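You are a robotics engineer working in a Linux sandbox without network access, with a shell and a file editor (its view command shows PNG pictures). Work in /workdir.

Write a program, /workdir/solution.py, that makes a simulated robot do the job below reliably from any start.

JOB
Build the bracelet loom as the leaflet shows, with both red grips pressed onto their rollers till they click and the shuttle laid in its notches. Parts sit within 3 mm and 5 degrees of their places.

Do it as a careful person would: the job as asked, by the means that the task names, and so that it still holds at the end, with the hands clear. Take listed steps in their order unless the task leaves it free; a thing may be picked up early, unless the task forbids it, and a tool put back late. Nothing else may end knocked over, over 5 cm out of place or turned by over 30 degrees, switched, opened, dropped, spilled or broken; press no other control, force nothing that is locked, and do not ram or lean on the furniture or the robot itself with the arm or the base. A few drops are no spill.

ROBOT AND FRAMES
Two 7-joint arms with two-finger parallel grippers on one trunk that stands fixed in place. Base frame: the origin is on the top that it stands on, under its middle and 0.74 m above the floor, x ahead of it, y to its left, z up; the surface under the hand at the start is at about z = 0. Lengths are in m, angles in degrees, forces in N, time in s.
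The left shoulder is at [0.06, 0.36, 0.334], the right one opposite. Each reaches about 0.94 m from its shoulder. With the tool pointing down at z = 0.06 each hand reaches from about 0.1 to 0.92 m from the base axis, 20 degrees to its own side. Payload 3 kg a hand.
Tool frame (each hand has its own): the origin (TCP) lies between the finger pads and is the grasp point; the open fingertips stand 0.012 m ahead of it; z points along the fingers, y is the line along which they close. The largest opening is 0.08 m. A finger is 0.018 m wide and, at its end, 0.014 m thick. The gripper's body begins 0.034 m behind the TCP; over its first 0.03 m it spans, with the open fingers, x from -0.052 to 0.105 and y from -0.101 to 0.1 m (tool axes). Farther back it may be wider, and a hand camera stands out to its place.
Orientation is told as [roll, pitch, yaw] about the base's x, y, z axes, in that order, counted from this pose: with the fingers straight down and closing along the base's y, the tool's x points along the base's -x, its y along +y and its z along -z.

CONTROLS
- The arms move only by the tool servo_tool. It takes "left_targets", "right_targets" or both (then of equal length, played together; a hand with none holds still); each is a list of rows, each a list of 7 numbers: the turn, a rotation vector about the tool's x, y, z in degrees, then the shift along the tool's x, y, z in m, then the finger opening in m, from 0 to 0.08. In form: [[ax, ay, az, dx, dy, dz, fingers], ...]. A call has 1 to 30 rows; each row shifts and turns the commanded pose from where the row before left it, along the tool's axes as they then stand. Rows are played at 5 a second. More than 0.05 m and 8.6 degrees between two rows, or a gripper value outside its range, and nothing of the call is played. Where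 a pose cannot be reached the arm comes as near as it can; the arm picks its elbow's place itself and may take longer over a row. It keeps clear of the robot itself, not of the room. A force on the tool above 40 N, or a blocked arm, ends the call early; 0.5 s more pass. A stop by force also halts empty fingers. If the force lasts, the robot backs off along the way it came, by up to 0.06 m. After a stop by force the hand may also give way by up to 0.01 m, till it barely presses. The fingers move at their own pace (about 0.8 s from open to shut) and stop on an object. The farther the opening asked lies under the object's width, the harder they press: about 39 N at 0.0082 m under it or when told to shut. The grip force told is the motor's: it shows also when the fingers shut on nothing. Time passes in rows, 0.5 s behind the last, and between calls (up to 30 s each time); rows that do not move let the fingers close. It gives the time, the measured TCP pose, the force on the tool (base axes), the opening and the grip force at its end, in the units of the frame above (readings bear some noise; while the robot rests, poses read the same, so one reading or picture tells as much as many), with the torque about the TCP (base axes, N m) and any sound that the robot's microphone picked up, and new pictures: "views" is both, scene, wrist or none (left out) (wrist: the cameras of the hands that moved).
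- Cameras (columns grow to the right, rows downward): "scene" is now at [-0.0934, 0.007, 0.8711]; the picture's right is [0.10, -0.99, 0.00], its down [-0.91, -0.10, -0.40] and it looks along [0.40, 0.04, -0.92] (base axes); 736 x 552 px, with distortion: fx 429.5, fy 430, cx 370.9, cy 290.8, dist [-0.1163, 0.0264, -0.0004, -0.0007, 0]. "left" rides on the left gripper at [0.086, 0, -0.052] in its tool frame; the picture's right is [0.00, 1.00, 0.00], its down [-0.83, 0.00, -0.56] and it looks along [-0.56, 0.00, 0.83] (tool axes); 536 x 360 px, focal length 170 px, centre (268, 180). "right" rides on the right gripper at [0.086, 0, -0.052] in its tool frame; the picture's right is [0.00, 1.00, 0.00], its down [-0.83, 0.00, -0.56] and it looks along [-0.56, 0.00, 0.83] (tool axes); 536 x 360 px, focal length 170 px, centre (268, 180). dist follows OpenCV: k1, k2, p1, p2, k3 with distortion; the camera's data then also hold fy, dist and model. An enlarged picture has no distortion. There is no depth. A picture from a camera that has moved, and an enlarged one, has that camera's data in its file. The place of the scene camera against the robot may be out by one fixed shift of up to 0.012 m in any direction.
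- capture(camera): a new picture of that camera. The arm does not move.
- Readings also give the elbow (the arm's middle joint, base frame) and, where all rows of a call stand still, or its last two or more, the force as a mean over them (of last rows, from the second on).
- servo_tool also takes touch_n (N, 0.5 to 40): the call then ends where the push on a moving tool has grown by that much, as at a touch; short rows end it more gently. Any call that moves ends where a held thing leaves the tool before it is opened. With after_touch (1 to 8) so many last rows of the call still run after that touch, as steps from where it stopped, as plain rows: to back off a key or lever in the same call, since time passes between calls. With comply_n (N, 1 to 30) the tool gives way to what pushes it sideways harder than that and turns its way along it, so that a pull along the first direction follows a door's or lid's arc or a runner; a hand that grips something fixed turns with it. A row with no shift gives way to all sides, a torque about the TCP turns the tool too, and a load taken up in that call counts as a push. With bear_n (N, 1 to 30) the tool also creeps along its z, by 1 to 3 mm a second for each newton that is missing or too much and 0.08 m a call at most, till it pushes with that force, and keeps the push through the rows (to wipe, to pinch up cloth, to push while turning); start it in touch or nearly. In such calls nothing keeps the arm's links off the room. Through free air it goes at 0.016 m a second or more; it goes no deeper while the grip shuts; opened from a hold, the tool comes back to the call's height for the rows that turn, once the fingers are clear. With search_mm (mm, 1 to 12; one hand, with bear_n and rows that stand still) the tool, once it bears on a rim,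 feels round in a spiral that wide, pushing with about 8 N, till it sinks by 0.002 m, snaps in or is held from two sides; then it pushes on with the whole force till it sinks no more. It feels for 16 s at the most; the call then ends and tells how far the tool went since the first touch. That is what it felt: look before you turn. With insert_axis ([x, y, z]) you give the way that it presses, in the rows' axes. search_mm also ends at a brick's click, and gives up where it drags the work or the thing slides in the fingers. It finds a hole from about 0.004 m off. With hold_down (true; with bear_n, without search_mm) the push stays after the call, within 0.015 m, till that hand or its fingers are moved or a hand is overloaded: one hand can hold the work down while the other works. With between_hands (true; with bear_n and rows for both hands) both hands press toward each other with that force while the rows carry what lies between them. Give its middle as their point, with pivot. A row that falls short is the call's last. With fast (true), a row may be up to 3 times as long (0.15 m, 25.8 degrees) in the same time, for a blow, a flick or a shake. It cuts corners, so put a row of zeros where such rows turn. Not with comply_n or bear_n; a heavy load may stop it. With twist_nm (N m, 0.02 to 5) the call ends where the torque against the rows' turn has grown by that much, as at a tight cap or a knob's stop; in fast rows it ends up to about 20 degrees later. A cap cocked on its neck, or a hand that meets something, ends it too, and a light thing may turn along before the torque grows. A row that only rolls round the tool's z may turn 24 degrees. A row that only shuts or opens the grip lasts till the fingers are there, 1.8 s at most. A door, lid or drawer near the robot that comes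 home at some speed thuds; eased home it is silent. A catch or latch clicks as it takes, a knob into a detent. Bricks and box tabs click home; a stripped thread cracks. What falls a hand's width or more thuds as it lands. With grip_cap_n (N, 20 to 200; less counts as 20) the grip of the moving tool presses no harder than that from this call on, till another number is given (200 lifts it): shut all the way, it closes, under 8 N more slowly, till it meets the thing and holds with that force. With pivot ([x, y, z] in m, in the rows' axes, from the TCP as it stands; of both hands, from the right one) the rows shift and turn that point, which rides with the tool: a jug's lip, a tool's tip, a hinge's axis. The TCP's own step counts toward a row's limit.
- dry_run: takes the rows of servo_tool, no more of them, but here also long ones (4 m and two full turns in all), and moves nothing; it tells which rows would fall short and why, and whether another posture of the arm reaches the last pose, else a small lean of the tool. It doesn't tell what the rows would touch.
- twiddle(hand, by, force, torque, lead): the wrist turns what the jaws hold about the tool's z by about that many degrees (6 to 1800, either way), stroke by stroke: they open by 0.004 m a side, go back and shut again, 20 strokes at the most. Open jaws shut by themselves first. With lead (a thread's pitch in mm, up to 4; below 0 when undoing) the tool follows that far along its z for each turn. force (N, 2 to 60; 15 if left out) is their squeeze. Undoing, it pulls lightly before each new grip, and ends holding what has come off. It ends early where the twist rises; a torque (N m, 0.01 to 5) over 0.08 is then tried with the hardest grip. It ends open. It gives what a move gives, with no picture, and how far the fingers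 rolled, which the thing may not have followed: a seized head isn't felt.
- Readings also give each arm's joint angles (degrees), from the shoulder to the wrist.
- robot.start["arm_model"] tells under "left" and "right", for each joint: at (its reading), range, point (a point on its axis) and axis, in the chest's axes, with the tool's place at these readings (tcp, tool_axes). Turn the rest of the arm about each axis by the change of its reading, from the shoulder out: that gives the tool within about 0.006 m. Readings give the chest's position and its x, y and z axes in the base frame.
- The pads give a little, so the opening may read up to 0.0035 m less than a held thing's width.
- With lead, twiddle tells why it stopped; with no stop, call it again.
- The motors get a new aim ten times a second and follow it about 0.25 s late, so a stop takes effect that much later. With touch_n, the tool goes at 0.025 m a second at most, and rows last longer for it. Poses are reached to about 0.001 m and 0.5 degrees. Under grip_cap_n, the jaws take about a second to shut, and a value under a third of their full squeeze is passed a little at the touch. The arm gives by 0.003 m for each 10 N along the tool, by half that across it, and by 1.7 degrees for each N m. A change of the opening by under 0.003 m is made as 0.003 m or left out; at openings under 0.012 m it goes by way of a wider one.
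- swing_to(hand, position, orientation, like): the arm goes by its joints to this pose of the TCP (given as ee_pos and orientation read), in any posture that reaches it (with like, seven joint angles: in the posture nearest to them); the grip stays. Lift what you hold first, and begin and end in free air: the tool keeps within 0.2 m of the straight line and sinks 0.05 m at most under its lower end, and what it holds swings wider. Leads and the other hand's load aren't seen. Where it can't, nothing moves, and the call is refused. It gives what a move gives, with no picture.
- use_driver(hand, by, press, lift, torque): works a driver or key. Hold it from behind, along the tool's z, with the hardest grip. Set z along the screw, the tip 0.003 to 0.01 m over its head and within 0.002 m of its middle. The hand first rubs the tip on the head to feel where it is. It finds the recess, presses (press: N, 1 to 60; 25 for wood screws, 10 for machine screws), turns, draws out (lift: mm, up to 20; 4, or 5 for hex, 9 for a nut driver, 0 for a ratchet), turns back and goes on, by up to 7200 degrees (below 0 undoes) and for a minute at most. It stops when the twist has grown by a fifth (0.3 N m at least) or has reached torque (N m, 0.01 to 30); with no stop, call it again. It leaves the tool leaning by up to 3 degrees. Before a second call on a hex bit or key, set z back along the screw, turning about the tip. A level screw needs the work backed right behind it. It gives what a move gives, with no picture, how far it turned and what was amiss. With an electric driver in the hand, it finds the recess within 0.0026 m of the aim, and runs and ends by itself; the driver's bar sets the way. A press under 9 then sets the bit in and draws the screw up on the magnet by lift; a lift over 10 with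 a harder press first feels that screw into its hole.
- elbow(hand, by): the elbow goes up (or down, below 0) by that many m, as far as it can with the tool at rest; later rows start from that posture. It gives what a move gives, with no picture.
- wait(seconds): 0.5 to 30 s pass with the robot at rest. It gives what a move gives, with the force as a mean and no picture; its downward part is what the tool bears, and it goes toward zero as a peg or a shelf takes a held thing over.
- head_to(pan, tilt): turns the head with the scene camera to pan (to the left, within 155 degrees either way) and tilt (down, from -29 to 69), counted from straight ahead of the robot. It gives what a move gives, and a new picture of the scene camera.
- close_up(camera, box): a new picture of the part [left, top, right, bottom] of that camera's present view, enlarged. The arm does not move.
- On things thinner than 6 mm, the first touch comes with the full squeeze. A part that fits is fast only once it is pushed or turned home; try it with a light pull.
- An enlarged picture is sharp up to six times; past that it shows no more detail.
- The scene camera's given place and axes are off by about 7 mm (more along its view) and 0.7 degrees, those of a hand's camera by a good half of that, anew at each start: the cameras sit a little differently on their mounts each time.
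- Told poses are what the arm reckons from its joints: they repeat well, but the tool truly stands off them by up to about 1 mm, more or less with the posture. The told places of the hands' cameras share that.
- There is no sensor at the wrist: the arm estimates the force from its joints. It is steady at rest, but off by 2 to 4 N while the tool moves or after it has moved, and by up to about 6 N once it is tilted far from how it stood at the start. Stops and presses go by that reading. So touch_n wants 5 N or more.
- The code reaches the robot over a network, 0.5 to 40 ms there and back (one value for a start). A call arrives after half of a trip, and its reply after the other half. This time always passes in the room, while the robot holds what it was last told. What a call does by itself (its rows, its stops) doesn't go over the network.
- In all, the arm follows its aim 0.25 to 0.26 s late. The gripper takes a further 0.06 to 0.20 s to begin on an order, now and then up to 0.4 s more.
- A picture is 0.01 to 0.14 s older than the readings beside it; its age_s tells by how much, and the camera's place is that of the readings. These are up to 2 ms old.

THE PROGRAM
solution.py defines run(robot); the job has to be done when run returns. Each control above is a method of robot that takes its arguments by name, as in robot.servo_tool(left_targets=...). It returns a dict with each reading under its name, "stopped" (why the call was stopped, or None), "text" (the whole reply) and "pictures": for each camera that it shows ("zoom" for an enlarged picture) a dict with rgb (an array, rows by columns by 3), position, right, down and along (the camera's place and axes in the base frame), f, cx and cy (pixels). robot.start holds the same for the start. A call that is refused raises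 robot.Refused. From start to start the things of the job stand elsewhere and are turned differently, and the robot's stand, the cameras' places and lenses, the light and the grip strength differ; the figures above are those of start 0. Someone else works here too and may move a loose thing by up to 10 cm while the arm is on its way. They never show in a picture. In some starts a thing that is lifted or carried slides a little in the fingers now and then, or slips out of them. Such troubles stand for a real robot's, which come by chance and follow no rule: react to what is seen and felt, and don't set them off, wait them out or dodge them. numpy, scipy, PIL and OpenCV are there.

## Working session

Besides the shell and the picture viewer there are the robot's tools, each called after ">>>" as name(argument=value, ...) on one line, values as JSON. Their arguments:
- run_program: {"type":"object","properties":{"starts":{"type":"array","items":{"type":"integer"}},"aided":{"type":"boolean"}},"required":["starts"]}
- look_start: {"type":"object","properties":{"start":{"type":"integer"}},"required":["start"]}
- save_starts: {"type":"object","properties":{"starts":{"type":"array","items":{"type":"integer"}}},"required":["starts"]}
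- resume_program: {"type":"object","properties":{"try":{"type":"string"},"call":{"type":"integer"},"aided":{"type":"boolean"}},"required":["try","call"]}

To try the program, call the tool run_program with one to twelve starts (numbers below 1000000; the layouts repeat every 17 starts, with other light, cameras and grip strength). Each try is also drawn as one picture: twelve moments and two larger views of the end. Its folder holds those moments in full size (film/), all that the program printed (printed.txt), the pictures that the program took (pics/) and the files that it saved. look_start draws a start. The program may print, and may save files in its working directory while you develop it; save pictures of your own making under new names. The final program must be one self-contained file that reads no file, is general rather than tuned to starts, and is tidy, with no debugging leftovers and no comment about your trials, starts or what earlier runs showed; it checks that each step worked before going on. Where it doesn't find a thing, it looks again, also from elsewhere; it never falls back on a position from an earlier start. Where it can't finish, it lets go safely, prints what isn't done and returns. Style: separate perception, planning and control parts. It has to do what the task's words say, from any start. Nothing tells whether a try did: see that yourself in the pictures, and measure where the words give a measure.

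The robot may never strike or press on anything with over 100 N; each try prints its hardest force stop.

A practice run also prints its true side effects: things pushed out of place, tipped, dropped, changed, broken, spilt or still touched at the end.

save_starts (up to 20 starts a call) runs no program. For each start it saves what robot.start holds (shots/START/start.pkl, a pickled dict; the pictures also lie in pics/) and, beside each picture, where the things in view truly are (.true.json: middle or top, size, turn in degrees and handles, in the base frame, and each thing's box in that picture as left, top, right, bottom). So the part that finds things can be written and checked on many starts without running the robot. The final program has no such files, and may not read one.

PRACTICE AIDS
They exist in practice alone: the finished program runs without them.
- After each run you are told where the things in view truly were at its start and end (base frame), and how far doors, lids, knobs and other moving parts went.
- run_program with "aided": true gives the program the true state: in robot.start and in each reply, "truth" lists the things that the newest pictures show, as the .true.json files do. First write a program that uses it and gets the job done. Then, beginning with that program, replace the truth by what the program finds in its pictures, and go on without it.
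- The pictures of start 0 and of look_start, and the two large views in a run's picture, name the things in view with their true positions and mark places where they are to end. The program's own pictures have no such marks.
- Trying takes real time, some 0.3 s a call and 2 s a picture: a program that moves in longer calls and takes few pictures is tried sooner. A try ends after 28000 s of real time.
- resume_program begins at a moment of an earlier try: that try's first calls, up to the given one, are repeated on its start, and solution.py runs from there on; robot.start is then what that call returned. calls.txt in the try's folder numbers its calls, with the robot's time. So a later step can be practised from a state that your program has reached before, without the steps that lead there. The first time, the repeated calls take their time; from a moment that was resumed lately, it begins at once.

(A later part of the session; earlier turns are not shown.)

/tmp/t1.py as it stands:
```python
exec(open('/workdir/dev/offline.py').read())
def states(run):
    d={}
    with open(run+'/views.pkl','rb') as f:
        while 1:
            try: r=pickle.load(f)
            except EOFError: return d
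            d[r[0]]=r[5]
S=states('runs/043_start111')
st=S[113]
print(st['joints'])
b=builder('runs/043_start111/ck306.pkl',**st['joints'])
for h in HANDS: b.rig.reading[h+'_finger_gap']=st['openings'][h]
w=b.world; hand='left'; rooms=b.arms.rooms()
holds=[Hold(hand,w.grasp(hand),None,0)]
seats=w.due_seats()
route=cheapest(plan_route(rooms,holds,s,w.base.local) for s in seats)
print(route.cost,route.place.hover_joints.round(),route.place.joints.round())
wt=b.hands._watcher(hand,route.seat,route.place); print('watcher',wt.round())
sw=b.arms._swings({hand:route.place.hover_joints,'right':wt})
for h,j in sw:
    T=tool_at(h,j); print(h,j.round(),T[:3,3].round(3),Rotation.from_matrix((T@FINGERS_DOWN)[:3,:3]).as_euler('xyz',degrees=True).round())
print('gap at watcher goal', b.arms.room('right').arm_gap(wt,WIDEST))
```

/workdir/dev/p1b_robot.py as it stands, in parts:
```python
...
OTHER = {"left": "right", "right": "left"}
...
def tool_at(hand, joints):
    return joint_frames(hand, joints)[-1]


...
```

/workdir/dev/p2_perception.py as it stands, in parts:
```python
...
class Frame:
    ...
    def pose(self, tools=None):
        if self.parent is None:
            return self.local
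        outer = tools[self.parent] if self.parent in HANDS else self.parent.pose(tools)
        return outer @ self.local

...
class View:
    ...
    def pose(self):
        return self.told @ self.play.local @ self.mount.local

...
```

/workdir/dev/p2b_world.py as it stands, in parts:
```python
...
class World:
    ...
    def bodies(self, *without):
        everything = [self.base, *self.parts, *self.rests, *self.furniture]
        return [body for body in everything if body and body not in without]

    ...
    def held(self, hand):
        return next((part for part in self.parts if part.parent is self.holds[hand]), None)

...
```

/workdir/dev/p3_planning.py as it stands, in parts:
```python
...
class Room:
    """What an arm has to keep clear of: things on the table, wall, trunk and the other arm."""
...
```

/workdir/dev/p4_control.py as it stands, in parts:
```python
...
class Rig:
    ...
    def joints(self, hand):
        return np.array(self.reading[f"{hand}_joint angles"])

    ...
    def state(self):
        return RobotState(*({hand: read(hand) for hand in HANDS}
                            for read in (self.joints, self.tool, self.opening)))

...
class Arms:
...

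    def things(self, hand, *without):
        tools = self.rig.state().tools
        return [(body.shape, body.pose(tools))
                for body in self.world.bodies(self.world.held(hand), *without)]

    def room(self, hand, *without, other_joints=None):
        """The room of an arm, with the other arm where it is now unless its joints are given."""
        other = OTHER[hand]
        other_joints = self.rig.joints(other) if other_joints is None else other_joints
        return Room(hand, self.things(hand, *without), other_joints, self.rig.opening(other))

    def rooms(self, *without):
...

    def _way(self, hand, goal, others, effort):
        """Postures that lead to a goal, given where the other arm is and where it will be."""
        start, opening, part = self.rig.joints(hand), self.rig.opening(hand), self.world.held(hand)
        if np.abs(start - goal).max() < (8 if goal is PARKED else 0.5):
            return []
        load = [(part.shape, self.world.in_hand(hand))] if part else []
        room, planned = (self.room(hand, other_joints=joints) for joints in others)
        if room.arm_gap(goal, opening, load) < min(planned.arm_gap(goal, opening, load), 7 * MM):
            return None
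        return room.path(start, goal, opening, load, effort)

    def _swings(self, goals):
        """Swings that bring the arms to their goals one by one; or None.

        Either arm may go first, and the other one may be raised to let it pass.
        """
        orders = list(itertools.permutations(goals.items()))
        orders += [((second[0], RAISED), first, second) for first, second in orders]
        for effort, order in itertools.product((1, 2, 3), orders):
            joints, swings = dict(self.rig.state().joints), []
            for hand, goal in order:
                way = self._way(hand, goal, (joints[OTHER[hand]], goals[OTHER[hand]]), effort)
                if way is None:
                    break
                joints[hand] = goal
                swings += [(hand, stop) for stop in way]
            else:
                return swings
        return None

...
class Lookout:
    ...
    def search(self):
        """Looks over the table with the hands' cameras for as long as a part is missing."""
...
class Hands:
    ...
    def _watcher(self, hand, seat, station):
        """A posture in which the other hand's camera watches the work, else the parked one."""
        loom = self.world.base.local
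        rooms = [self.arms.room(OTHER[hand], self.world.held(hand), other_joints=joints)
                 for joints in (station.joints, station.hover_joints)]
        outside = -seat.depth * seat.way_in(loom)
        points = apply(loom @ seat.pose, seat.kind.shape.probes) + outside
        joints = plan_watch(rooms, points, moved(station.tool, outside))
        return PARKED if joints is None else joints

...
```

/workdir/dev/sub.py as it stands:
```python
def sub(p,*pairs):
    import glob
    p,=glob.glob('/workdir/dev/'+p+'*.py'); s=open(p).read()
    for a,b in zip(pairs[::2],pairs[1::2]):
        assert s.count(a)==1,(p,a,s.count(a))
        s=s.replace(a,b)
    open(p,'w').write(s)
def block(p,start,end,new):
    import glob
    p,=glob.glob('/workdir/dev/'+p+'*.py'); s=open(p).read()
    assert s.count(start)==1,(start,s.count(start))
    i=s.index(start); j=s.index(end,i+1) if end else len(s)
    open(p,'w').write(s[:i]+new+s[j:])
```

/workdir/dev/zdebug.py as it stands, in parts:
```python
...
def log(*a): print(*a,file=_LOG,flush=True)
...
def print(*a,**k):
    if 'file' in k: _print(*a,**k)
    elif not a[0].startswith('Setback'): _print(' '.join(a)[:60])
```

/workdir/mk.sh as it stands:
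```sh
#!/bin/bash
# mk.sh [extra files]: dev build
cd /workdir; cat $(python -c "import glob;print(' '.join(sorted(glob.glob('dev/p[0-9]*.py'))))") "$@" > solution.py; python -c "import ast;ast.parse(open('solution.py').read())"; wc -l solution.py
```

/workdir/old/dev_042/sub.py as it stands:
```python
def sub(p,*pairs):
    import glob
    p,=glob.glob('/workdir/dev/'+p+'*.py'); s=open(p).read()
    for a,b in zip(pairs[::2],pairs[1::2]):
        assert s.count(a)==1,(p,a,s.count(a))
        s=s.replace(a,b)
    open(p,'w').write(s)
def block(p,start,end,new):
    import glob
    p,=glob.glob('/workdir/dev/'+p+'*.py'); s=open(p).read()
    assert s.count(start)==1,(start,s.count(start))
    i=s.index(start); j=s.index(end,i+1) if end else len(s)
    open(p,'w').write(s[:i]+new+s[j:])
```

```bash
cd /workdir; python - <<'E'
exec(open('dev/sub.py').read())
sub('p4','''    def things(self, hand, *without):
        tools = self.rig.state().tools
        return [(body.shape, body.pose(tools))
                for body in self.world.bodies(self.world.held(hand), *without)]

    def room(self, hand, *without, other_joints=None):
        """The room of an arm, with the other arm where it is now unless its joints are given."""
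        other = OTHER[hand]
        other_joints = self.rig.joints(other) if other_joints is None else other_joints
        return Room(hand, self.things(hand, *without), other_joints, self.rig.opening(other))
''','''    def room(self, hand, other_joints, *without):
        """The room of an arm while the other one, with what it holds, is in a posture."""
        world, other = self.world, OTHER[hand]
        things = [(body.shape, body.pose({other: tool_at(other, other_joints)}))
                  for body in world.bodies(world.held(hand), *without)]
        return Room(hand, things, other_joints, self.rig.opening(other))
''','''    def _way(self, hand, goal, others, effort):
        """Postures that lead to a goal, given where the other arm is and where it will be."""
        start, opening, part = self.rig.joints(hand), self.rig.opening(hand), self.world.held(hand)
''','''    def _way(self, hand, start, goal, others, effort):
        """Postures that lead to a goal, given where the other arm is and where it will be."""
        opening, part = self.rig.opening(hand), self.world.held(hand)
''','''(self.room(hand, other_joints=joints) for joints in others)''','''(self.room(hand, joints) for joints in others)''',
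'''                way = self._way(hand, goal, (joints[OTHER[hand]], goals[OTHER[hand]]), effort)
''','''                others = joints[OTHER[hand]], goals[OTHER[hand]]
                way = self._way(hand, joints[hand], goal, others, effort)
''','''self.arms.room(OTHER[hand], self.world.held(hand), other_joints=joints)''','''self.arms.room(OTHER[hand], joints, self.world.held(hand))''')
E
sed -i "s/b.arms.room('right')/b.arms.room('right',b.rig.joints('left'))/" /tmp/t1.py; python /tmp/t1.py; sed -n 158,235p dev/p4_control.py
```

```text
{'left': array([  23.6,    7.7,   24.9,  138.6,   -5.7,   34.7, -164.4]), 'right': array([  14. ,  -22. ,   11.4,  164.3,   64.6,   40.1, -117.1])}
0.28728016786419025 [  40.   25.   30.  122.  -20.   38. -133.] [  45.   31.   24.  125.  -26.   28. -127.]
watcher [  10.    4.   13.  131.   12.   78. -163.]
right [-12. -35.   0. 100.   0. 115. -45.] [ 0.341 -0.42   0.67 ] [-0.  0. 33.]
left [  40.   25.   30.  122.  -20.   38. -133.] [ 0.26  -0.176  0.127] [ -0.  -0. 144.]
right [  10.    4.   13.  131.   12.   78. -163.] [ 0.409 -0.167  0.211] [  0. -35. 180.]
gap at watcher goal -0.0072039134051610654
    """Moves the arms about without touching anything."""

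    def __init__(self, rig, world):
        self.rig, self.world = rig, world

    def room(self, hand, other_joints, *without):
        """The room of an arm while the other one, with what it holds, is in a posture."""
        world, other = self.world, OTHER[hand]
        things = [(body.shape, body.pose({other: tool_at(other, other_joints)}))
                  for body in world.bodies(world.held(hand), *without)]
        return Room(hand, things, other_joints, self.rig.opening(other))

    def rooms(self, *without):
        """The room of each arm while the other one is parked."""
        return rooms_among(self.world.solids(*without), self.world.snags)

    def _way(self, hand, start, goal, others, effort):
        """Postures that lead to a goal, given where the other arm is and where it will be."""
        opening, part = self.rig.opening(hand), self.world.held(hand)
        if np.abs(start - goal).max() < (8 if goal is PARKED else 0.5):
            return []
        load = [(part.shape, self.world.in_hand(hand))] if part else []
        room, planned = (self.room(hand, joints) for joints in others)
        if room.arm_gap(goal, opening, load) < min(planned.arm_gap(goal, opening, load), 7 * MM):
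            return None
        return room.path(start, goal, opening, load, effort)

    def _swings(self, goals):
        """Swings that bring the arms to their goals one by one; or None.

        Either arm may go first, and the other one may be raised to let it pass.
        """
        orders = list(itertools.permutations(goals.items()))
        orders += [((second[0], RAISED), first, second) for first, second in orders]
        for effort, order in itertools.product((1, 2, 3), orders):
            joints, swings = dict(self.rig.state().joints), []
            for hand, goal in order:
                others = joints[OTHER[hand]], goals[OTHER[hand]]
                way = self._way(hand, joints[hand], goal, others, effort)
                if way is None:
                    break
                joints[hand] = goal
                swings += [(hand, stop) for stop in way]
            else:
                return swings
        return None

    def _try_travel(self, goals):
        """Swings toward the goals; False if an arm is out of its planned posture at a stopover."""
        swings = self._swings(goals)
        if swings is None and any(joints is not PARKED for joints in goals.values()):
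            self.park()
            swings = self._swings(goals)
        if swings is None:
            raise Snag("the arms have no clear way")
        for hand, joints in swings:
            self.rig.swing(hand, joints)
            if joints is not goals[hand] and np.abs(self.rig.joints(hand) - joints).max() > 10:
                log("OFF POSTURE", hand, (self.rig.joints(hand) - joints).round())
                return False
        return True

    def travel(self, goals):
        """Brings one arm or both to their postures."""
        if not any(self._try_travel(goals) for _ in range(4)):
            raise Snag("the arms do not keep to their way")

    def send(self, hand, joints):
        """Brings one arm to a posture, with the other one out of its way."""
        self.travel({OTHER[hand]: PARKED, hand: joints})

    def park(self):
        self.travel({hand: PARKED for hand in HANDS})

    def rise(self, hand, height, **options):
        tool = self.rig.aims[hand]
        if tool[2, 3] < height:
            self.rig.move_by(hand, (height - tool[2, 3]) * UP, **options)
```

```bash
cd /workdir; grep -hE "swing_to.* 0\.6[67][0-9]*\]" runs/043*/log.txt | cut -c1-150; echo; grep -E "dq[1-9][0-9]|REFUSED|OFF POSTURE" runs/04[0-3]*/log.txt | cut -c1-220; grep -c swing_to runs/04[0-3]*/log.txt | awk -F: '{s+=$2}END{print s}'
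```

```text
  #518 t747.4 swing_to right 0  [0.3412, -0.4189, 0.6702] [-0.2, -0.1, 33.0] F [-1.4, 1.7, -1.8] M [-0.33, -0.3, -0.16] g 0.0284 dq0  

runs/040_start60/log.txt:  #74 swing_to REFUSED swing_to was refused: it found no way there; nothing moved
runs/041_start102/log.txt:  #355 t558.6 swing_to left 0  [0.4552, 0.2857, 0.2568] [0.0, 14.9, -11.1] F [-2.4, -0.7, -2.6] M [0.11, -0.26, -0.08] g 0.0 dq27 STOP stopped (left hand): the held thing left the tool; the comm
runs/041_start102/log.txt:  #464 t722.0 swing_to right 0  [0.3597, -0.341, 0.0887] [0.4, -15.0, 164.7] F [0.4, 2.1, 2.9] M [-0.24, 0.1, 0.14] g 0.0325 dq13  
runs/041_start102/log.txt:  #502 swing_to REFUSED swing_to was refused: it found no way there; nothing moved
runs/041_start102/log.txt:  #796 swing_to REFUSED swing_to was refused: it found no way there; nothing moved
runs/041_start102/log.txt:  #798 t1196.3 swing_to left 0  [0.2882, 0.0353, 0.1218] [-4.4, -11.9, 105.9] F [0.0, 0.5, 0.1] M [-0.09, 0.11, -0.22] g 0.0223 dq36 STOP stopped (left hand): the force on the tool passed its li
runs/041_start106/log.txt:  #536 swing_to REFUSED swing_to was refused: it found no way there; nothing moved
runs/041_start106/log.txt:  #585 swing_to REFUSED swing_to was refused: it found no way there; nothing moved
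runs/041_start106/log.txt:  #712 t1011.9 swing_to left 0  [0.233, -0.0984, 0.2248] [0.3, 0.0, -59.9] F [1.6, 0.5, 1.7] M [0.08, 0.07, -0.06] g 0.0794 dq16  
runs/041_start107/log.txt:  #580 t813.4 swing_to right 0  [0.3525, 0.0245, 0.2243] [0.1, -0.3, 29.9] F [0.6, 1.3, 1.4] M [-0.04, 0.13, 0.06] g 0.0314 dq14  
runs/041_start108/log.txt:  #355 swing_to REFUSED swing_to was refused: it found no way there; nothing moved
runs/041_start108/log.txt:  #510 t740.3 swing_to left 0  [0.32, 0.0065, 0.1656] [0.0, 0.2, -101.4] F [-1.2, -0.8, -1.9] M [0.12, -0.1, -0.06] g 0.0075 dq10  
runs/042_start110/log.txt:  #253 swing_to REFUSED swing_to was refused: it found no way there; nothing moved
runs/042_start110/log.txt:OFF POSTURE right [ 21.  38. -25.  -3.  30.  13. -27.]
runs/042_start111/log.txt:  #320 swing_to REFUSED swing_to was refused: it found no way there; nothing moved
runs/042_start111/log.txt:  #347 swing_to REFUSED swing_to was refused: it found no way there; nothing moved
runs/042_start111/log.txt:  #356 swing_to REFUSED swing_to was refused: it found no way there; nothing moved
runs/042_start111/log.txt:  #366 swing_to REFUSED swing_to was refused: it found no way there; nothing moved
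runs/042_start111/log.txt:  #484 t774.6 swing_to left 0  [0.3171, -0.0325, 0.2034] [0.2, 0.0, -90.0] F [0.5, 0.9, 0.6] M [-0.25, 0.02, -0.07] g 0.08 dq12  
runs/042_start111/log.txt:  #595 t1011.8 swing_to left 0  [0.3165, -0.0318, 0.2042] [0.1, -0.2, -90.0] F [-0.6, 1.6, -0.4] M [-0.2, -0.16, -0.11] g 0.08 dq11  
runs/042_start111/log.txt:  #651 t1128.0 swing_to left 0  [0.3164, -0.0322, 0.2036] [0.1, 0.1, -89.9] F [-1.1, 0.4, -1.7] M [-0.16, -0.27, -0.06] g 0.08 dq12  
runs/042_start113/log.txt:  #516 t721.8 swing_to right 0  [0.4604, -0.1196, 0.234] [0.1, -34.7, 134.9] F [0.9, -1.0, 1.1] M [-0.04, -0.17, 0.12] g 0.08 dq12  
runs/042_start114/log.txt:  #247 swing_to REFUSED swing_to was refused: it found no way there; nothing moved
runs/042_start114/log.txt:OFF POSTURE right [ 21. -12. -20.   0. -14.  -0.  14.]
runs/042_start114/log.txt:  #432 t616.0 swing_to right 0  [0.4108, -0.1603, 0.192] [-0.1, -34.8, 130.4] F [-0.2, -0.7, -1.3] M [-0.02, -0.06, -0.1] g 0.0323 dq13  
runs/042_start114/log.txt:OFF POSTURE right [-13.  -0.  13.   0.   1.   0.  -0.]
runs/042_start115/log.txt:  #265 swing_to REFUSED swing_to was refused: it found no way there; nothing moved
runs/042_start116/log.txt:  #22 t39.6 swing_to right 0  [0.2715, 0.0624, 0.1844] [0.0, 0.1, -30.0] F [2.1, -1.4, 0.1] M [0.11, 0.21, 0.11] g 0.0799 dq16  
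runs/042_start116/log.txt:  #276 swing_to REFUSED swing_to was refused: it found no way there; nothing moved
runs/042_start116/log.txt:  #411 t616.8 swing_to left 0  [0.3858, 0.1627, 0.1273] [0.0, 0.0, 0.8] F [0.2, -1.4, 0.1] M [0.26, 0.13, 0.15] g 0.0333 dq11  
runs/042_start116/log.txt:  #569 t817.8 swing_to right 0  [0.2939, 0.0373, 0.1662] [-0.1, 0.1, 1.4] F [1.3, 0.7, 1.5] M [-0.17, 0.02, 0.06] g 0.0078 dq11  
runs/042_start117/log.txt:  #12 t21.3 swing_to left 0  [0.2666, -0.0636, 0.1845] [0.1, 0.2, 30.1] F [2.2, 1.4, -0.4] M [-0.13, 0.23, 0.09] g 0.08 dq12  
runs/042_start117/log.txt:  #301 t424.0 swing_to right 0  [0.4427, -0.4048, 0.4008] [-0.1, -4.9, 53.9] F [1.1, -0.9, -0.2] M [0.12, 0.01, 0.06] g 0.0 dq18 STOP stopped (right hand): the held thing left the tool; the comm
runs/042_start118/log.txt:  #118 t177.2 swing_to left 0  [0.3749, 0.0642, 0.1665] [0.6, 1.0, -65.8] F [0.8, -0.4, -0.8] M [-0.2, 0.09, -0.05] g 0.0119 dq10  
runs/042_start118/log.txt:  #198 swing_to REFUSED swing_to was refused: it found no way there; nothing moved
runs/042_start118/log.txt:  #203 swing_to REFUSED swing_to was refused: it found no way there; nothing moved
runs/042_start118/log.txt:  #206 swing_to REFUSED swing_to was refused: it found no way there; nothing moved
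runs/042_start118/log.txt:  #209 swing_to REFUSED swing_to was refused: it found no way there; nothing moved
runs/042_start118/log.txt:  #593 t867.3 swing_to right 0  [0.3547, 0.0653, 0.2245] [-0.1, 0.0, -29.9] F [0.1, 0.6, 1.1] M [-0.07, -0.09, -0.16] g 0.0284 dq11  
runs/043_start111/log.txt:  #308 swing_to REFUSED swing_to was refused: it found no way there; nothing moved
runs/043_start111/log.txt:  #310 t459.1 swing_to left 0  [0.3663, 0.0021, 0.1684] [3.4, -5.1, 135.0] F [-1.2, 0.6, -0.4] M [0.02, -0.07, -0.18] g 0.0321 dq45 STOP stopped (right hand): the force on the tool passed its li
runs/043_start114/log.txt:  #232 swing_to REFUSED swing_to was refused: it found no way there; nothing moved
runs/043_start114/log.txt:OFF POSTURE right [ 20. -11. -18.  -0. -14.  -0.  13.]
runs/043_start114/log.txt:  #647 t928.0 swing_to left 0  [0.2291, -0.0965, 0.2243] [0.2, -0.1, -59.8] F [-1.0, 1.3, -0.9] M [-0.5, -0.43, 0.14] g 0.0799 dq11  
runs/043_start117/log.txt:  #12 t21.2 swing_to left 0  [0.2657, -0.064, 0.1844] [-0.1, 0.1, 30.0] F [2.5, 0.6, 0.0] M [-0.01, 0.32, 0.05] g 0.08 dq12  
runs/043_start117/log.txt:  #490 t683.2 swing_to right 0  [0.4854, -0.2646, 0.1423] [-0.1, 14.8, -90.3] F [0.7, -1.4, 0.7] M [0.2, -0.05, 0.17] g 0.0281 dq10  
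2502
```

```bash
cd /workdir; sed -n 1,56p dev/p2_perception.py; cat > /tmp/t2.py <<'E'
import pickle
f=open('/workdir/runs/043_start111/worlds.pkl','rb')
while 1:
    r=pickle.load(f)
    if r[0]==110: break
for t in r[2]: print(t)
E
python /tmp/t2.py | cut -c1-400
```

```text
# ======================================================================================
# Perception
# ======================================================================================

# A colour is a stroke in the plane of log(red/green) and log(blue/green), counted from the
# table's colour: its two ends and its width.
COLOURS = {
    "wood": ((0.29, -0.35), (0.47, -0.70), 0.10),
    "brown": ((0.30, -0.14), (0.60, -0.51), 0.10),
    "red": ((0.62, -0.12), (1.25, -0.26), 0.15),
    "pink": ((0.55, 0.06), (0.75, 0.17), 0.14),
    "teal": ((-0.32, -0.03), (-0.85, -0.04), 0.18),
    "white": ((0.14, -0.16), (0.24, -0.29), 0.09),
    "steel": ((0.0, 0.0), (0.2, -0.15), 0.15),
    "any": ((0.0, 0.0), (0.1, 0.0), 10.0),
}
# How far a pose may be off before a fit: along its own x, y, z in mm, then round them in degrees.
ON_TABLE, RIGHT_ON_TABLE = (10, 10, 0.5, 0.05, 0.05, 5), (20, 20, 0.01, 0.01, 0.01, 5)
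FIRM_IN_HAND, SLID_IN_HAND = (1, 0.8, 1, 0.2, 0.5, 0.3), (10, 0.8, 10, 0.3, 15, 0.4)
ROLLED_IN_HAND = (10, 4, 10, 15, 15, 0.4)
IN_SEAT, ON_AXLE = (1.5, 1, 1, 1.5, 1, 1), (4, 1, 1, 20, 1, 1)
FREE = (10, 10, 10, 10, 10, 10)
HAND_MOUNT, SCENE_MOUNT = (5, 5, 5, 0.6, 0.6, 0.6), (6, 6, 8, 0.5, 0.5, 0.5)
ARM_PLAY, CAMERA_PLAY = (0.5, 0.5, 0.5, 0.04, 0.04, 0.04), (2, 2, 2, 0.2, 0.2, 0.2)
# How far from its expected place an edge is looked for, round by round.
COARSE = (20 * MM, 12 * MM, 7 * MM)
FINE = (5 * MM, 2.5 * MM, 1.2 * MM, 0.8 * MM)
WORK_AREA = np.array([(0.0, -0.75), (0.66, 0.7)])
UNIT_BALL = unit(box((-1, 0, 1), (-1, 0, 1), (-1, 0, 1)))


def ramp(value, start, end):
    """Runs from 0 at start to 1 at end."""
    return np.clip((value - start) / (end - start), 0, 1)


def best_of(trials):
    """Of some tuples that begin with a score, the one that scores most."""
    return max(trials, key=lambda trial: trial[0])


def chroma(rgb):
    logs = np.log(rgb.astype(np.float32) + 4)
    return logs[..., ::2] - logs[..., 1:2]


def table_chroma(rgb):
    """The table is the bluest large thing in view, which gives a camera's colour cast."""
    values = chroma(cv2.GaussianBlur(rgb, (0, 0), 2)).reshape(-1, 2)
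    blueness = values[:, 1] - values[:, 0]
    low, high = np.percentile(blueness, (82, 97))
    return np.median(values[(blueness >= low) & (blueness <= high)], axis=0)


{'name': 'loom base', 'centre': [0.247, -0.037, 0.011], 'size': [0.28, 0.132, 0.022], 'yaw': 54.0, 'tilt': 0, 'foot_top_z': [0.0, 0.022]}
{'name': 'loom side', 'centre': [0.21, -0.011, 0.044], 'size': [0.26, 0.012, 0.068], 'yaw': 54.0, 'tilt': 0, 'foot_top_z': [0.01, 0.078]}
{'name': 'warp roller', 'centre': [0.19, -0.127, 0.057], 'size': [0.026, 0.026, 0.121], 'yaw': 53.0, 'tilt': 90, 'foot_top_z': [0.042, 0.072]}
{'name': 'warp comb', 'centre': [0.293, -0.26, 0.022], 'size': [0.124, 0.006, 0.032], 'yaw': -72.0, 'tilt': 0, 'foot_top_z': [0.006, 0.038]}
{'name': 'loom side', 'centre': [0.283, -0.065, 0.044], 'size': [0.26, 0.012, 0.068], 'yaw': 54.0, 'tilt': 0, 'foot_top_z': [0.01, 0.078]}
{'name': 'warp roller', 'centre': [0.314, 0.043, 0.057], 'size': [0.026, 0.026, 0.121], 'yaw': 53.0, 'tilt': 90, 'foot_top_z': [0.042, 0.072]}
{'name': 'warp comb', 'centre': [0.341, -0.245, 0.022], 'size': [0.124, 0.006, 0.032], 'yaw': -72.0, 'tilt': 0, 'foot_top_z': [0.006, 0.038]}
{'name': 'heddle', 'centre': [0.393, -0.228, 0.042], 'size': [0.12, 0.008, 0.072], 'yaw': -72.0, 'tilt': 0, 'foot_top_z': [0.006, 0.078]}
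{'name': 'shuttle', 'centre': [0.149, 0.237, 0.009], 'size': [0.15, 0.025, 0.017], 'yaw': 76.0, 'tilt': 0, 'foot_top_z': [0.0, 0.017]}
{'name': 'roller grip', 'centre': [0.374, -0.002, 0.056], 'size': [0.034, 0.034, 0.021], 'yaw': -126.0, 'tilt': 90, 'foot_top_z': [0.032, 0.08]}
{'name': 'roller grip', 'centre': [0.361, -0.499, 0.011], 'size': [0.034, 0.034, 0.021], 'yaw': -10.0, 'tilt': 0, 'foot_top_z': [0.0, 0.021]}
{'name': 'leaflet', 'centre': [0.55, -0.037, 0.133], 'size': [0.42, 0.193, 0.265], 'yaw': -91.0, 'tilt': 0, 'foot_top_z': [0.0, 0.265]}
{'name': 'parts rest', 'centre': [0.343, -0.244, 0.009], 'size': [0.066, 0.149, 0.018], 'yaw': -72.0, 'tilt': 0, 'foot_top_z': [0.0, 0.018]}
{'name': 'parts rest', 'centre': [0.277, 0.314, 0.014], 'size': [0.21, 0.109, 0.028], 'yaw': -87.0, 'tilt': 0, 'foot_top_z': [0.0, 0.028]}
```

```bash
cd /workdir; cat > dev/t_slip.py <<'E'
import pickle,glob,re,sys,numpy as np
for run in sorted(sum((glob.glob(f'runs/{p}*') for p in sys.argv[1:]),[])):
    try: L=open(run+'/log.txt').read().split('\n')
    except: continue
    T={}
    with open(run+'/worlds.pkl','rb') as f:
        while 1:
            try: r=pickle.load(f)
            except EOFError: break
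            T[r[0]]=r[2] if len(r)>2 else None
    last=-99
    for i,l in enumerate(L):
        if l.startswith('slipped'):
            if i-last<8: print('      again',l); continue
            last=i
            j=max(k for k in range(i) if L[k].startswith('deliver'))
            hand=L[j].split()[2]; z=None; out=[]; sc=[]
            for k in range(j,i):
                m=re.search(rf'(servo_tool|swing_to) {hand} .*?\[([-\d.]+), ([-\d.]+), ([-\d.]+)\] \[',L[k])
                if m: prev,z=z,np.array([float(m[n]) for n in (2,3,4)])*1000
                m=re.search(rf'view (\d+) {hand}',L[k])
                if m and T.get(int(m[1])):
                    g=min((t for t in T[int(m[1])] if 'grip' in t['name']),key=lambda t:np.linalg.norm(np.array(t['centre'])*1000-z),default=None)
                    if g: out.append((z[2],g['centre'][2]*1000))
                if L[k].startswith('loom'): sc.append(L[k].split()[1])
            if len(out)<4: continue
            off=np.mean([b-a for a,b in out[:3]])
            print(run[5:],hand[0],re.search(r"'lean', (\d+)",L[j])[1],'dz',np.round([out[1][0]+off-57,out[2][0]+off-57,prev[2]+off-57],1),*sc,l[8:])
E
python dev/t_slip.py 037 038 04
```

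```text
037_start34 l 55 dz [-1.1 -0.2 -0.2] 0.93 0.88 0.9 0.91 [ 0.322 -7.206  0.504]
037_start34 r 52 dz [ 0.1 -0.6 -0.5] 0.84 0.81 0.86 0.89 [-0.487 -2.792 -0.495]
037_start37 r 45 dz [0.7 0.4 0.3] 0.84 0.78 0.81 0.87 [ 0.388 -3.574 -0.48 ]
037_start37 l 55 dz [ 0.  -0.1 -0.3] 0.81 0.67 0.67 0.68 [-0.845 -5.137 -1.614]
037_start39 l 55 dz [ 0.1 -0.3 -0.1] 0.94 0.88 0.89 0.93 [ 0.591 -0.765 -1.048]
037_start39 r 52 dz [ 0.1  0.  -0.1] 0.89 0.86 0.85 0.85 [ 0.971 -1.509 -0.229]
037_start43 l 0 dz [ 0.8 -2.5  0.8] 0.84 0.57 0.57 0.61 [ 0.386 -0.497 -0.38 ]
037_start46 r 55 dz [-0.8 -0.9  0.4] 0.9 0.79 0.81 0.87 [-0.105 -1.079 -0.057]
037_start46 l 0 dz [-0.7 -0.7 -0.9] 0.89 0.78 0.7 0.8 [-0.059 -0.567 -0.299]
041_start102 l 45 dz [-0.  -0.2 -0.2] 0.86 0.84 0.83 0.84 [ 0.112 -2.106 -0.393]
041_start102 r 15 dz [0.  1.2 1.3] 0.86 0.64 0.6 0.7 [ 0.006 -4.616  0.161]
041_start103 r 0 dz [0.  0.9 0.9] 0.9 0.9 0.87 0.92 [ 0.388 -0.986  0.899]
041_start103 l 0 dz [-0.2  0.1  0.1] 0.9 0.86 0.84 0.86 [ 0.274 -1.471  0.301]
041_start104 l 55 dz [0.7 0.3 1.2] 0.93 0.84 0.87 0.9 [-0.104 -0.379  0.084]
041_start104 l 45 dz [-0.6  0.   0.1] 0.86 0.86 0.87 0.82 [ 0.815 -4.314 -1.066]
041_start105 r 45 dz [0.7 0.6 0.1] 0.84 0.95 0.93 0.88 [ 0.026 -1.228  0.256]
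041_start105 r 45 dz [-1.   0.1  0.1] 0.81 0.94 0.82 0.85 [ 0.274 -0.106  0.446]
041_start106 r 55 dz [-0.3  1.1  0.9] 0.86 0.62 0.82 0.89 [ 0.173 -1.223 -0.248]
041_start106 l 33 dz [ 0.1 -0.3 -0.1] 0.78 0.67 0.68 0.66 [ 0.453  1.534 -0.457]
041_start107 l 55 dz [-0.  -0.  -0.1] 0.93 0.9 0.92 0.94 [-0.448 -1.25   0.211]
041_start107 r 52 dz [0.3 1.2 0.9] 0.91 0.84 0.84 0.88 [  0.77  -11.802   0.414]
041_start107 r 52 dz [1.  1.1 0.8] 0.88 0.82 0.81 0.87 [ 0.511 -1.293  0.179]
041_start108 l 45 dz [0.1 0.  0. ] 0.84 0.8 0.79 0.86 [-0.033 -0.91   0.053]
041_start108 r 45 dz [ 0.2  0.7 -0.2] 0.81 0.79 0.74 0.8 [ 0.023 -1.547  0.348]
041_start109 r 35 dz [1.1 0.5 0.6] 0.86 0.82 0.82 0.87 [-0.142 -0.818  0.166]
041_start109 l 45 dz [-0.  -0.  -0.1] 0.81 0.71 0.56 0.63 [ 0.09  -1.151 -0.312]
042_start110 r 45 dz [1.  0.4 0.4] 0.81 0.83 0.96 0.81 [-0.533 -2.04  -0.596]
042_start110 l 55 dz [-0.  -0.3  0.1] 0.89 0.87 0.85 0.92 [-0.561 -1.527 -0.312]
042_start111 r 35 dz [-0.6  0.1  0.1] 0.86 0.92 0.92 0.93 [ 0.436 -2.049 -0.271]
042_start112 r 45 dz [ 0.8 -0.4 -0.5] 0.93 0.95 0.95 0.92 [ 0.103 -0.147  0.115]
042_start112 r 55 dz [-0.  -0.3 -0.3] 0.96 0.97 0.96 0.92 [-0.005 -1.798 -0.41 ]
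042_start113 l 55 dz [-1.  -1.  -1.3] 0.9 0.84 0.86 0.89 [ 0.237 -1.394 -0.248]
042_start113 r 45 dz [0.7 1.1 0.9] 0.87 0.79 0.78 0.86 [ 0.817 -0.616  0.552]
042_start114 r 33 dz [-0.1 -0.1 -0.5] 0.91 0.87 0.84 0.85 [ 0.205 -0.935 -0.352]
042_start114 r 55 dz [-0.3  0.1 -0.1] 0.88 0.82 0.85 0.89 [-0.084 -1.523 -0.194]
042_start115 r 35 dz [ 0.1  0.  -0.2] 0.83 0.8 0.8 0.87 [-0.173 -1.617  0.535]
042_start115 l 60 dz [-0.2 -0.5 -0.3] 0.81 0.75 0.8 0.89 [ 0.041 -7.907 -0.545]
042_start115 r 0 dz [ 0.   0.  -0.2] 0.91 0.79 0.81 0.84 [ 0.019 -1.084 -0.165]
042_start116 r 0 dz [ 0.5  0.2 -0.1] 0.92 0.79 0.77 0.87 [-0.609 -0.017 -0.294]
042_start116 l 0 dz [-0.5 -0.2 -0.4] 0.89 0.89 0.87 0.95 [-0.024 -1.071  0.067]
042_start117 r 55 dz [-0.7  0.2 -0.8] 0.82 0.82 0.89 0.76 [ 0.591 -9.613 -0.272]
042_start117 r 35 dz [ 0.2 -0.1 -0.2] 0.77 0.85 0.85 0.81 [-0.226 -3.262 -0.193]
042_start118 l 55 dz [0.8 0.4 0. ] 0.87 0.83 0.87 0.92 [ 0.31  -1.342  0.426]
042_start118 r 35 dz [-0.  -0.2 -0.3] 0.87 0.83 0.83 0.82 [-0.199 -4.927 -1.266]
043_start111 l 0 dz [-0.5 -0.6 -1.2] 0.86 0.65 0.63 0.78 [ -1.26  -12.666  -0.393]
043_start111 l 0 dz [-0.3 -0.3 -0.4] 0.87 0.59 0.63 0.78 [ 0.405 -3.402  0.224]
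043_start111 r 35 dz [ 0.1 -0.2 -0.2] 0.82 0.98 0.97 0.86 [ 0.351 -5.212 -0.496]
043_start114 r 33 dz [-0.1 -0.2 -0.1] 0.9 0.92 0.89 0.84 [ 0.351 -0.825 -0.031]
043_start114 r 55 dz [-1.3 -0.5  0.6] 0.9 0.79 0.8 0.88 [-0.469 -0.769 -0.412]
043_start117 r 55 dz [-0.9  0.  -0.1] 0.82 0.89 0.82 0.84 [ 0.113 -2.464 -0.093]
043_start117 r 35 dz [-0.3 -0.3 -0.2] 0.79 0.76 0.78 0.79 [-0.756 -5.373 -0.438]
```

```bash
cd /workdir; ./mk.sh dev/zdebug.py
```

```text
3107 solution.py
```

>>> run_program(starts=[119,120,121,122,123,124,125,126,127], aided=true)

```text
start 119: the program ran to its end; ended at 905 s after 627 calls; force stops 0; side effects: none; picture: runs/044_start119/film.png
truly, at the start (base frame, m): loom base middle [0.225, 0.032, 0.011], turned 176.0 degrees; loom side middle [0.391, 0.31, 0.04], turned -69.0 degrees; warp roller middle [0.326, -0.308, 0.013], turned -105.0 degrees; warp comb middle [0.323, -0.193, 0.022], turned -78.0 degrees; loom side middle [0.451, 0.333, 0.04], turned -69.0 degrees; warp roller middle [0.369, -0.399, 0.013], turned -98.0 degrees; warp comb middle [0.372, -0.183, 0.022], turned -78.0 degrees; heddle middle [0.426, -0.171, 0.042], turned -78.0 degrees; shuttle middle [0.075, 0.21, 0.009], turned -38.0 degrees; roller grip middle [0.247, -0.089, 0.011], turned -89.0 degrees; roller grip middle [0.149, -0.113, 0.011], turned 160.0 degrees; leaflet middle [0.634, 0.05, 0.133], turned -90.0 degrees; parts rest middle [0.421, 0.321, 0.014], turned -69.0 degrees; parts rest middle [0.374, -0.182, 0.009], turned -78.0 degrees
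truly, at the end (base frame, m): loom base middle [0.263, 0.047, 0.011], turned 177.0 degrees; loom side middle [0.266, 0.092, 0.044], turned 177.0 degrees; warp roller middle [0.368, 0.048, 0.057], turned 177.0 degrees; warp comb middle [0.328, 0.043, 0.074], turned 87.0 degrees; loom side middle [0.26, 0.002, 0.044], turned 177.0 degrees; warp roller middle [0.158, 0.061, 0.057], turned 177.0 degrees; warp comb middle [0.198, 0.051, 0.074], turned -93.0 degrees; heddle middle [0.281, 0.046, 0.066], turned -93.0 degrees; shuttle middle [0.238, 0.048, 0.074], turned -93.0 degrees; roller grip middle [0.371, 0.104, 0.057], turned -3.0 degrees; roller grip middle [0.161, 0.117, 0.057], turned 177.0 degrees; parts rest middle [0.421, 0.321, 0.014], turned -69.0 degrees
The loom is built.

start 120: the program ran to its end; ended at 878 s after 619 calls; force stops 0; side effects: none; picture: runs/044_start120/film.png
truly, at the start (base frame, m): loom base middle [0.346, -0.077, 0.011], turned -94.0 degrees; loom side middle [0.421, 0.219, 0.04], turned -94.0 degrees; warp roller middle [0.302, -0.42, 0.013], turned -82.0 degrees; warp comb middle [0.342, -0.301, 0.022], turned -92.0 degrees; loom side middle [0.485, 0.215, 0.04], turned -94.0 degrees; warp roller middle [0.507, -0.443, 0.013], turned -97.0 degrees; warp comb middle [0.392, -0.303, 0.022], turned -92.0 degrees; heddle middle [0.447, -0.305, 0.042], turned -92.0 degrees; shuttle middle [0.206, 0.253, 0.009], turned 84.0 degrees; roller grip middle [0.42, -0.524, 0.011], turned -82.0 degrees; roller grip middle [0.223, -0.103, 0.011], turned 77.0 degrees; parts rest middle [0.395, -0.303, 0.009], turned -92.0 degrees; leaflet middle [0.614, -0.156, 0.133], turned -87.0 degrees; parts rest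 middle [0.453, 0.217, 0.014], turned -94.0 degrees
truly, at the end (base frame, m): loom base middle [0.346, -0.077, 0.011], turned -94.0 degrees; loom side middle [0.301, -0.074, 0.044], turned 86.0 degrees; warp roller middle [0.361, 0.027, 0.057], turned 86.0 degrees; warp comb middle [0.342, -0.142, 0.074], turned 177.0 degrees; loom side middle [0.392, -0.08, 0.044], turned 86.0 degrees; warp roller middle [0.347, -0.182, 0.057], turned 86.0 degrees; warp comb middle [0.351, -0.012, 0.074], turned -4.0 degrees; heddle middle [0.346, -0.095, 0.066], turned -4.0 degrees; shuttle middle [0.349, -0.053, 0.074], turned 176.0 degrees; roller grip middle [0.403, -0.186, 0.057], turned 86.0 degrees; roller grip middle [0.418, 0.023, 0.057], turned 86.0 degrees; parts rest middle [0.395, -0.303, 0.009], turned -92.0 degrees
The loom is built.

start 121: the program ran to its end; ended at 764 s after 543 calls; force stops 0; side effects: none; picture: runs/044_start121/film.png
truly, at the start (base frame, m): loom base middle [0.311, 0.144, 0.011], turned 173.0 degrees; loom side middle [0.413, 0.439, 0.04], turned -100.0 degrees; warp roller middle [0.273, -0.238, 0.013], turned -91.0 degrees; warp comb middle [0.38, -0.12, 0.022], turned -100.0 degrees; loom side middle [0.477, 0.428, 0.04], turned -100.0 degrees; warp roller middle [0.411, -0.299, 0.013], turned -114.0 degrees; warp comb middle [0.43, -0.128, 0.022], turned -100.0 degrees; heddle middle [0.484, -0.137, 0.042], turned -100.0 degrees; shuttle middle [0.263, 0.34, 0.009], turned 38.0 degrees; roller grip middle [0.197, -0.045, 0.011], turned 17.0 degrees; roller grip middle [0.319, 0.018, 0.011], turned -22.0 degrees; leaflet middle [0.634, 0.15, 0.133], turned -90.0 degrees; parts rest middle [0.445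, 0.434, 0.014], turned -100.0 degrees; parts rest middle [0.432, -0.129, 0.009], turned -100.0 degrees
truly, at the end (base frame, m): loom base middle [0.31, 0.144, 0.011], turned 173.0 degrees; loom side middle [0.304, 0.099, 0.044], turned -7.0 degrees; warp roller middle [0.413, 0.123, 0.057], turned -7.0 degrees; warp comb middle [0.375, 0.136, 0.074], turned -97.0 degrees; loom side middle [0.316, 0.189, 0.044], turned -7.0 degrees; warp roller middle [0.204, 0.15, 0.057], turned -7.0 degrees; warp comb middle [0.246, 0.153, 0.074], turned -97.0 degrees; heddle middle [0.292, 0.146, 0.066], turned -97.0 degrees; shuttle middle [0.335, 0.141, 0.074], turned 83.0 degrees; roller grip middle [0.197, 0.094, 0.057], turned 173.0 degrees; roller grip middle [0.406, 0.067, 0.057], turned 173.0 degrees; parts rest middle [0.445, 0.434, 0.014], turned -100.0 degrees
The loom is built.

start 122: the program ran to its end; ended at 784 s after 559 calls; force stops 0; side effects: none; picture: runs/044_start122/film.png
truly, at the start (base frame, m): loom base middle [0.233, 0.06, 0.011], turned 76.0 degrees; loom side middle [0.418, 0.403, 0.04], turned -100.0 degrees; warp roller middle [0.413, -0.329, 0.013], turned -80.0 degrees; warp comb middle [0.322, -0.223, 0.022], turned -86.0 degrees; loom side middle [0.483, 0.392, 0.04], turned -100.0 degrees; warp roller middle [0.301, -0.42, 0.013], turned -70.0 degrees; warp comb middle [0.372, -0.219, 0.022], turned -86.0 degrees; heddle middle [0.427, -0.216, 0.042], turned -86.0 degrees; shuttle middle [0.243, 0.286, 0.009], turned 146.0 degrees; roller grip middle [0.414, -0.086, 0.011], turned 111.0 degrees; roller grip middle [0.341, -0.499, 0.011], turned -50.0 degrees; parts rest middle [0.375, -0.219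, 0.009], turned -86.0 degrees; leaflet middle [0.634, 0.05, 0.133], turned -90.0 degrees; parts rest middle [0.45, 0.397, 0.014], turned -100.0 degrees
truly, at the end (base frame, m): loom base middle [0.233, 0.062, 0.011], turned 76.0 degrees; loom side middle [0.277, 0.051, 0.044], turned 76.0 degrees; warp roller middle [0.214, -0.042, 0.057], turned 76.0 degrees; warp comb middle [0.218, -0.001, 0.074], turned -14.0 degrees; loom side middle [0.19, 0.073, 0.044], turned 76.0 degrees; warp roller middle [0.266, 0.162, 0.057], turned 76.0 degrees; warp comb middle [0.249, 0.125, 0.074], turned -14.0 degrees; heddle middle [0.23, 0.045, 0.066], turned -14.0 degrees; shuttle middle [0.24, 0.087, 0.074], turned -14.0 degrees; roller grip middle [0.269, -0.055, 0.057], turned -104.0 degrees; roller grip middle [0.32, 0.148, 0.057], turned 76.0 degrees; parts rest middle [0.45, 0.397, 0.014], turned -100.0 degrees
The loom is built.

start 123: the program ran to its end; ended at 944 s after 574 calls; force stops 0; side effects: none; picture: runs/044_start123/film.png
truly, at the start (base frame, m): loom base middle [0.212, -0.138, 0.011], turned -173.0 degrees; loom side middle [0.341, 0.204, 0.04], turned -90.0 degrees; warp roller middle [0.38, -0.419, 0.013], turned -95.0 degrees; warp comb middle [0.33, -0.312, 0.022], turned -96.0 degrees; loom side middle [0.406, 0.204, 0.04], turned -90.0 degrees; warp roller middle [0.31, -0.503, 0.013], turned -123.0 degrees; warp comb middle [0.379, -0.317, 0.022], turned -96.0 degrees; heddle middle [0.434, -0.324, 0.042], turned -96.0 degrees; shuttle middle [0.159, 0.071, 0.009], turned -119.0 degrees; roller grip middle [0.398, -0.086, 0.011], turned 97.0 degrees; roller grip middle [0.24, -0.291, 0.011], turned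 -142.0 degrees; leaflet middle [0.58, -0.026, 0.133], turned -89.0 degrees; parts rest middle [0.382, -0.318, 0.009], turned -96.0 degrees; parts rest middle [0.374, 0.204, 0.014], turned -90.0 degrees
truly, at the end (base frame, m): loom base middle [0.271, -0.101, 0.011], turned -141.0 degrees; loom side middle [0.243, -0.066, 0.044], turned -141.0 degrees; warp roller middle [0.349, -0.032, 0.057], turned -142.0 degrees; warp comb middle [0.33, -0.312, 0.022], turned -96.0 degrees; loom side middle [0.299, -0.136, 0.044], turned -142.0 degrees; warp roller middle [0.185, -0.162, 0.057], turned -141.0 degrees; warp comb middle [0.379, -0.317, 0.022], turned -96.0 degrees; heddle middle [0.434, -0.324, 0.042], turned -96.0 degrees; shuttle middle [0.159, 0.071, 0.009], turned -119.0 degrees; roller grip middle [0.219, 0.04, 0.011], turned -46.0 degrees; roller grip middle [0.483, -0.442, 0.011], turned -150.0 degrees; parts rest middle [0.382, -0.318, 0.009], turned -96.0 degrees
Not done: the left grip is not fitted; the right grip is not

start 124: the program ran to its end; ended at 779 s after 553 calls; force stops 0; side effects: none; picture: runs/044_start124/film.png
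truly, at the start (base frame, m): loom base middle [0.369, 0.035, 0.011], turned -78.0 degrees; loom side middle [0.41, 0.343, 0.04], turned -97.0 degrees; warp roller middle [0.421, -0.325, 0.013], turned -87.0 degrees; warp comb middle [0.368, -0.221, 0.022], turned -86.0 degrees; loom side middle [0.475, 0.335, 0.04], turned -97.0 degrees; warp roller middle [0.405, -0.421, 0.013], turned -86.0 degrees; warp comb middle [0.418, -0.218, 0.022], turned -86.0 degrees; heddle middle [0.472, -0.214, 0.042], turned -86.0 degrees; shuttle middle [0.189, 0.043, 0.009], turned 32.0 degrees; roller grip middle [0.167, -0.203, 0.011], turned -143.0 degrees; roller grip middle [0.212, -0.312, 0.011], turned -16.0 degrees; leaflet middle [0.626, 0.046, 0.133], turned -89.0 degrees; parts rest middle [0.42, -0.218, 0.009], turned -86.0 degrees; parts rest middle [0.443, 0.339, 0.014], turned -97.0 degrees
truly, at the end (base frame, m): loom base middle [0.371, 0.036, 0.011], turned -79.0 degrees; loom side middle [0.327, 0.027, 0.044], turned -79.0 degrees; warp roller middle [0.344, 0.137, 0.057], turned -79.0 degrees; warp comb middle [0.383, -0.028, 0.074], turned -169.0 degrees; loom side middle [0.416, 0.044, 0.044], turned -79.0 degrees; warp roller middle [0.384, -0.068, 0.057], turned -79.0 degrees; warp comb middle [0.359, 0.1, 0.074], turned -169.0 degrees; heddle middle [0.367, 0.053, 0.066], turned -169.0 degrees; shuttle middle [0.376, 0.012, 0.074], turned -169.0 degrees; roller grip middle [0.289, 0.127, 0.057], turned 101.0 degrees; roller grip middle [0.328, -0.079, 0.057], turned -79.0 degrees; parts rest middle [0.443, 0.339, 0.014], turned -97.0 degrees
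The loom is built.

start 125: the program ran to its end; ended at 1339 s after 833 calls; force stops 0; side effects: none; picture: runs/044_start125/film.png
truly, at the start (base frame, m): loom base middle [0.261, 0.014, 0.011], turned 10.0 degrees; loom side middle [0.365, 0.332, 0.04], turned -81.0 degrees; warp roller middle [0.39, -0.317, 0.013], turned -74.0 degrees; warp comb middle [0.349, -0.197, 0.022], turned -88.0 degrees; loom side middle [0.429, 0.343, 0.04], turned -81.0 degrees; warp roller middle [0.338, -0.408, 0.013], turned -66.0 degrees; warp comb middle [0.399, -0.194, 0.022], turned -88.0 degrees; heddle middle [0.454, -0.192, 0.042], turned -88.0 degrees; shuttle middle [0.165, 0.231, 0.009], turned -114.0 degrees; roller grip middle [0.171, -0.12, 0.011], turned 16.0 degrees; roller grip middle [0.264, -0.195, 0.011], turned 121.0 degrees; leaflet middle [0.607, 0.112, 0.133], turned -95.0 degrees; parts rest middle [0.402, -0.194, 0.009], turned -88.0 degrees; parts rest middle [0.397, 0.338, 0.014], turned -81.0 degrees
truly, at the end (base frame, m): loom base middle [0.301, 0.01, 0.011], turned -12.0 degrees; loom side middle [0.291, -0.034, 0.044], turned 168.0 degrees; warp roller middle [0.405, -0.006, 0.057], turned 168.0 degrees; warp comb middle [0.238, 0.024, 0.074], turned 78.0 degrees; loom side middle [0.311, 0.055, 0.044], turned 168.0 degrees; warp roller middle [0.2, 0.039, 0.057], turned 168.0 degrees; warp comb middle [0.365, -0.003, 0.074], turned -102.0 degrees; heddle middle [0.318, 0.005, 0.066], turned -102.0 degrees; shuttle middle [0.276, 0.016, 0.074], turned -103.0 degrees; roller grip middle [0.417, 0.049, 0.057], turned -12.0 degrees; roller grip middle [0.212, 0.094, 0.057], turned -12.0 degrees; parts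 rest middle [0.397, 0.337, 0.014], turned -81.0 degrees
The loom is built.

start 126: the program ran to its end; ended at 897 s after 624 calls; force stops 0; side effects: none; picture: runs/044_start126/film.png
truly, at the start (base frame, m): loom base middle [0.296, 0.09, 0.011], turned -83.0 degrees; loom side middle [0.372, 0.388, 0.04], turned -70.0 degrees; warp roller middle [0.318, -0.333, 0.013], turned -96.0 degrees; warp comb middle [0.39, -0.209, 0.022], turned -113.0 degrees; loom side middle [0.433, 0.411, 0.04], turned -70.0 degrees; warp roller middle [0.368, -0.382, 0.013], turned -90.0 degrees; warp comb middle [0.436, -0.228, 0.022], turned -113.0 degrees; heddle middle [0.486, -0.25, 0.042], turned -113.0 degrees; shuttle middle [0.219, 0.328, 0.009], turned 178.0 degrees; roller grip middle [0.442, -0.029, 0.011], turned 6.0 degrees; roller grip middle [0.251, -0.469, 0.011], turned 146.0 degrees; leaflet middle [0.615, 0.062, 0.133], turned -88.0 degrees; parts rest middle [0.438, -0.229, 0.009], turned -113.0 degrees; parts rest middle [0.403, 0.4, 0.014], turned -70.0 degrees
truly, at the end (base frame, m): loom base middle [0.296, 0.088, 0.011], turned -83.0 degrees; loom side middle [0.34, 0.094, 0.044], turned 97.0 degrees; warp roller middle [0.315, -0.015, 0.057], turned 97.0 degrees; warp comb middle [0.303, 0.024, 0.074], turned -173.0 degrees; loom side middle [0.251, 0.083, 0.044], turned 97.0 degrees; warp roller middle [0.29, 0.194, 0.057], turned 97.0 degrees; warp comb middle [0.288, 0.153, 0.074], turned 7.0 degrees; heddle middle [0.297, 0.07, 0.066], turned -173.0 degrees; shuttle middle [0.293, 0.113, 0.074], turned -172.0 degrees; roller grip middle [0.346, 0.201, 0.057], turned 97.0 degrees; roller grip middle [0.371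, -0.008, 0.057], turned -83.0 degrees; parts rest middle [0.402, 0.399, 0.014], turned -70.0 degrees
The loom is built.

start 127: the program ran to its end; ended at 973 s after 632 calls; force stops 0; side effects: none; picture: runs/044_start127/film.png
truly, at the start (base frame, m): loom base middle [0.255, -0.031, 0.011], turned -62.0 degrees; loom side middle [0.385, 0.272, 0.04], turned -81.0 degrees; warp roller middle [0.413, -0.419, 0.013], turned -94.0 degrees; warp comb middle [0.33, -0.321, 0.022], turned -93.0 degrees; loom side middle [0.45, 0.282, 0.04], turned -81.0 degrees; warp roller middle [0.233, -0.409, 0.013], turned -102.0 degrees; warp comb middle [0.38, -0.323, 0.022], turned -93.0 degrees; heddle middle [0.435, -0.326, 0.042], turned -93.0 degrees; shuttle middle [0.246, 0.268, 0.009], turned -67.0 degrees; roller grip middle [0.44, -0.198, 0.011], turned 39.0 degrees; roller grip middle [0.382, -0.602, 0.011], turned 166.0 degrees; leaflet middle [0.611, -0.04, 0.133], turned -90.0 degrees; parts rest middle [0.382, -0.323, 0.009], turned -93.0 degrees; parts rest middle [0.418, 0.277, 0.014], turned -81.0 degrees
truly, at the end (base frame, m): loom base middle [0.255, -0.031, 0.011], turned -62.0 degrees; loom side middle [0.215, -0.052, 0.044], turned 118.0 degrees; warp roller middle [0.311, -0.12, 0.057], turned 118.0 degrees; warp comb middle [0.285, -0.088, 0.074], turned -152.0 degrees; loom side middle [0.295, -0.009, 0.044], turned 118.0 degrees; warp roller middle [0.212, 0.065, 0.057], turned 118.0 degrees; warp comb middle [0.224, 0.027, 0.074], turned -152.0 degrees; heddle middle [0.264, -0.046, 0.066], turned 28.0 degrees; shuttle middle [0.243, -0.009, 0.074], turned -152.0 degrees; roller grip middle [0.262,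 0.092, 0.057], turned 118.0 degrees; roller grip middle [0.361, -0.093, 0.057], turned -62.0 degrees; parts rest middle [0.382, -0.323, 0.009], turned -93.0 degrees; parts rest middle [0.417, 0.277, 0.014], turned -81.0 degrees
The loom is built.
```

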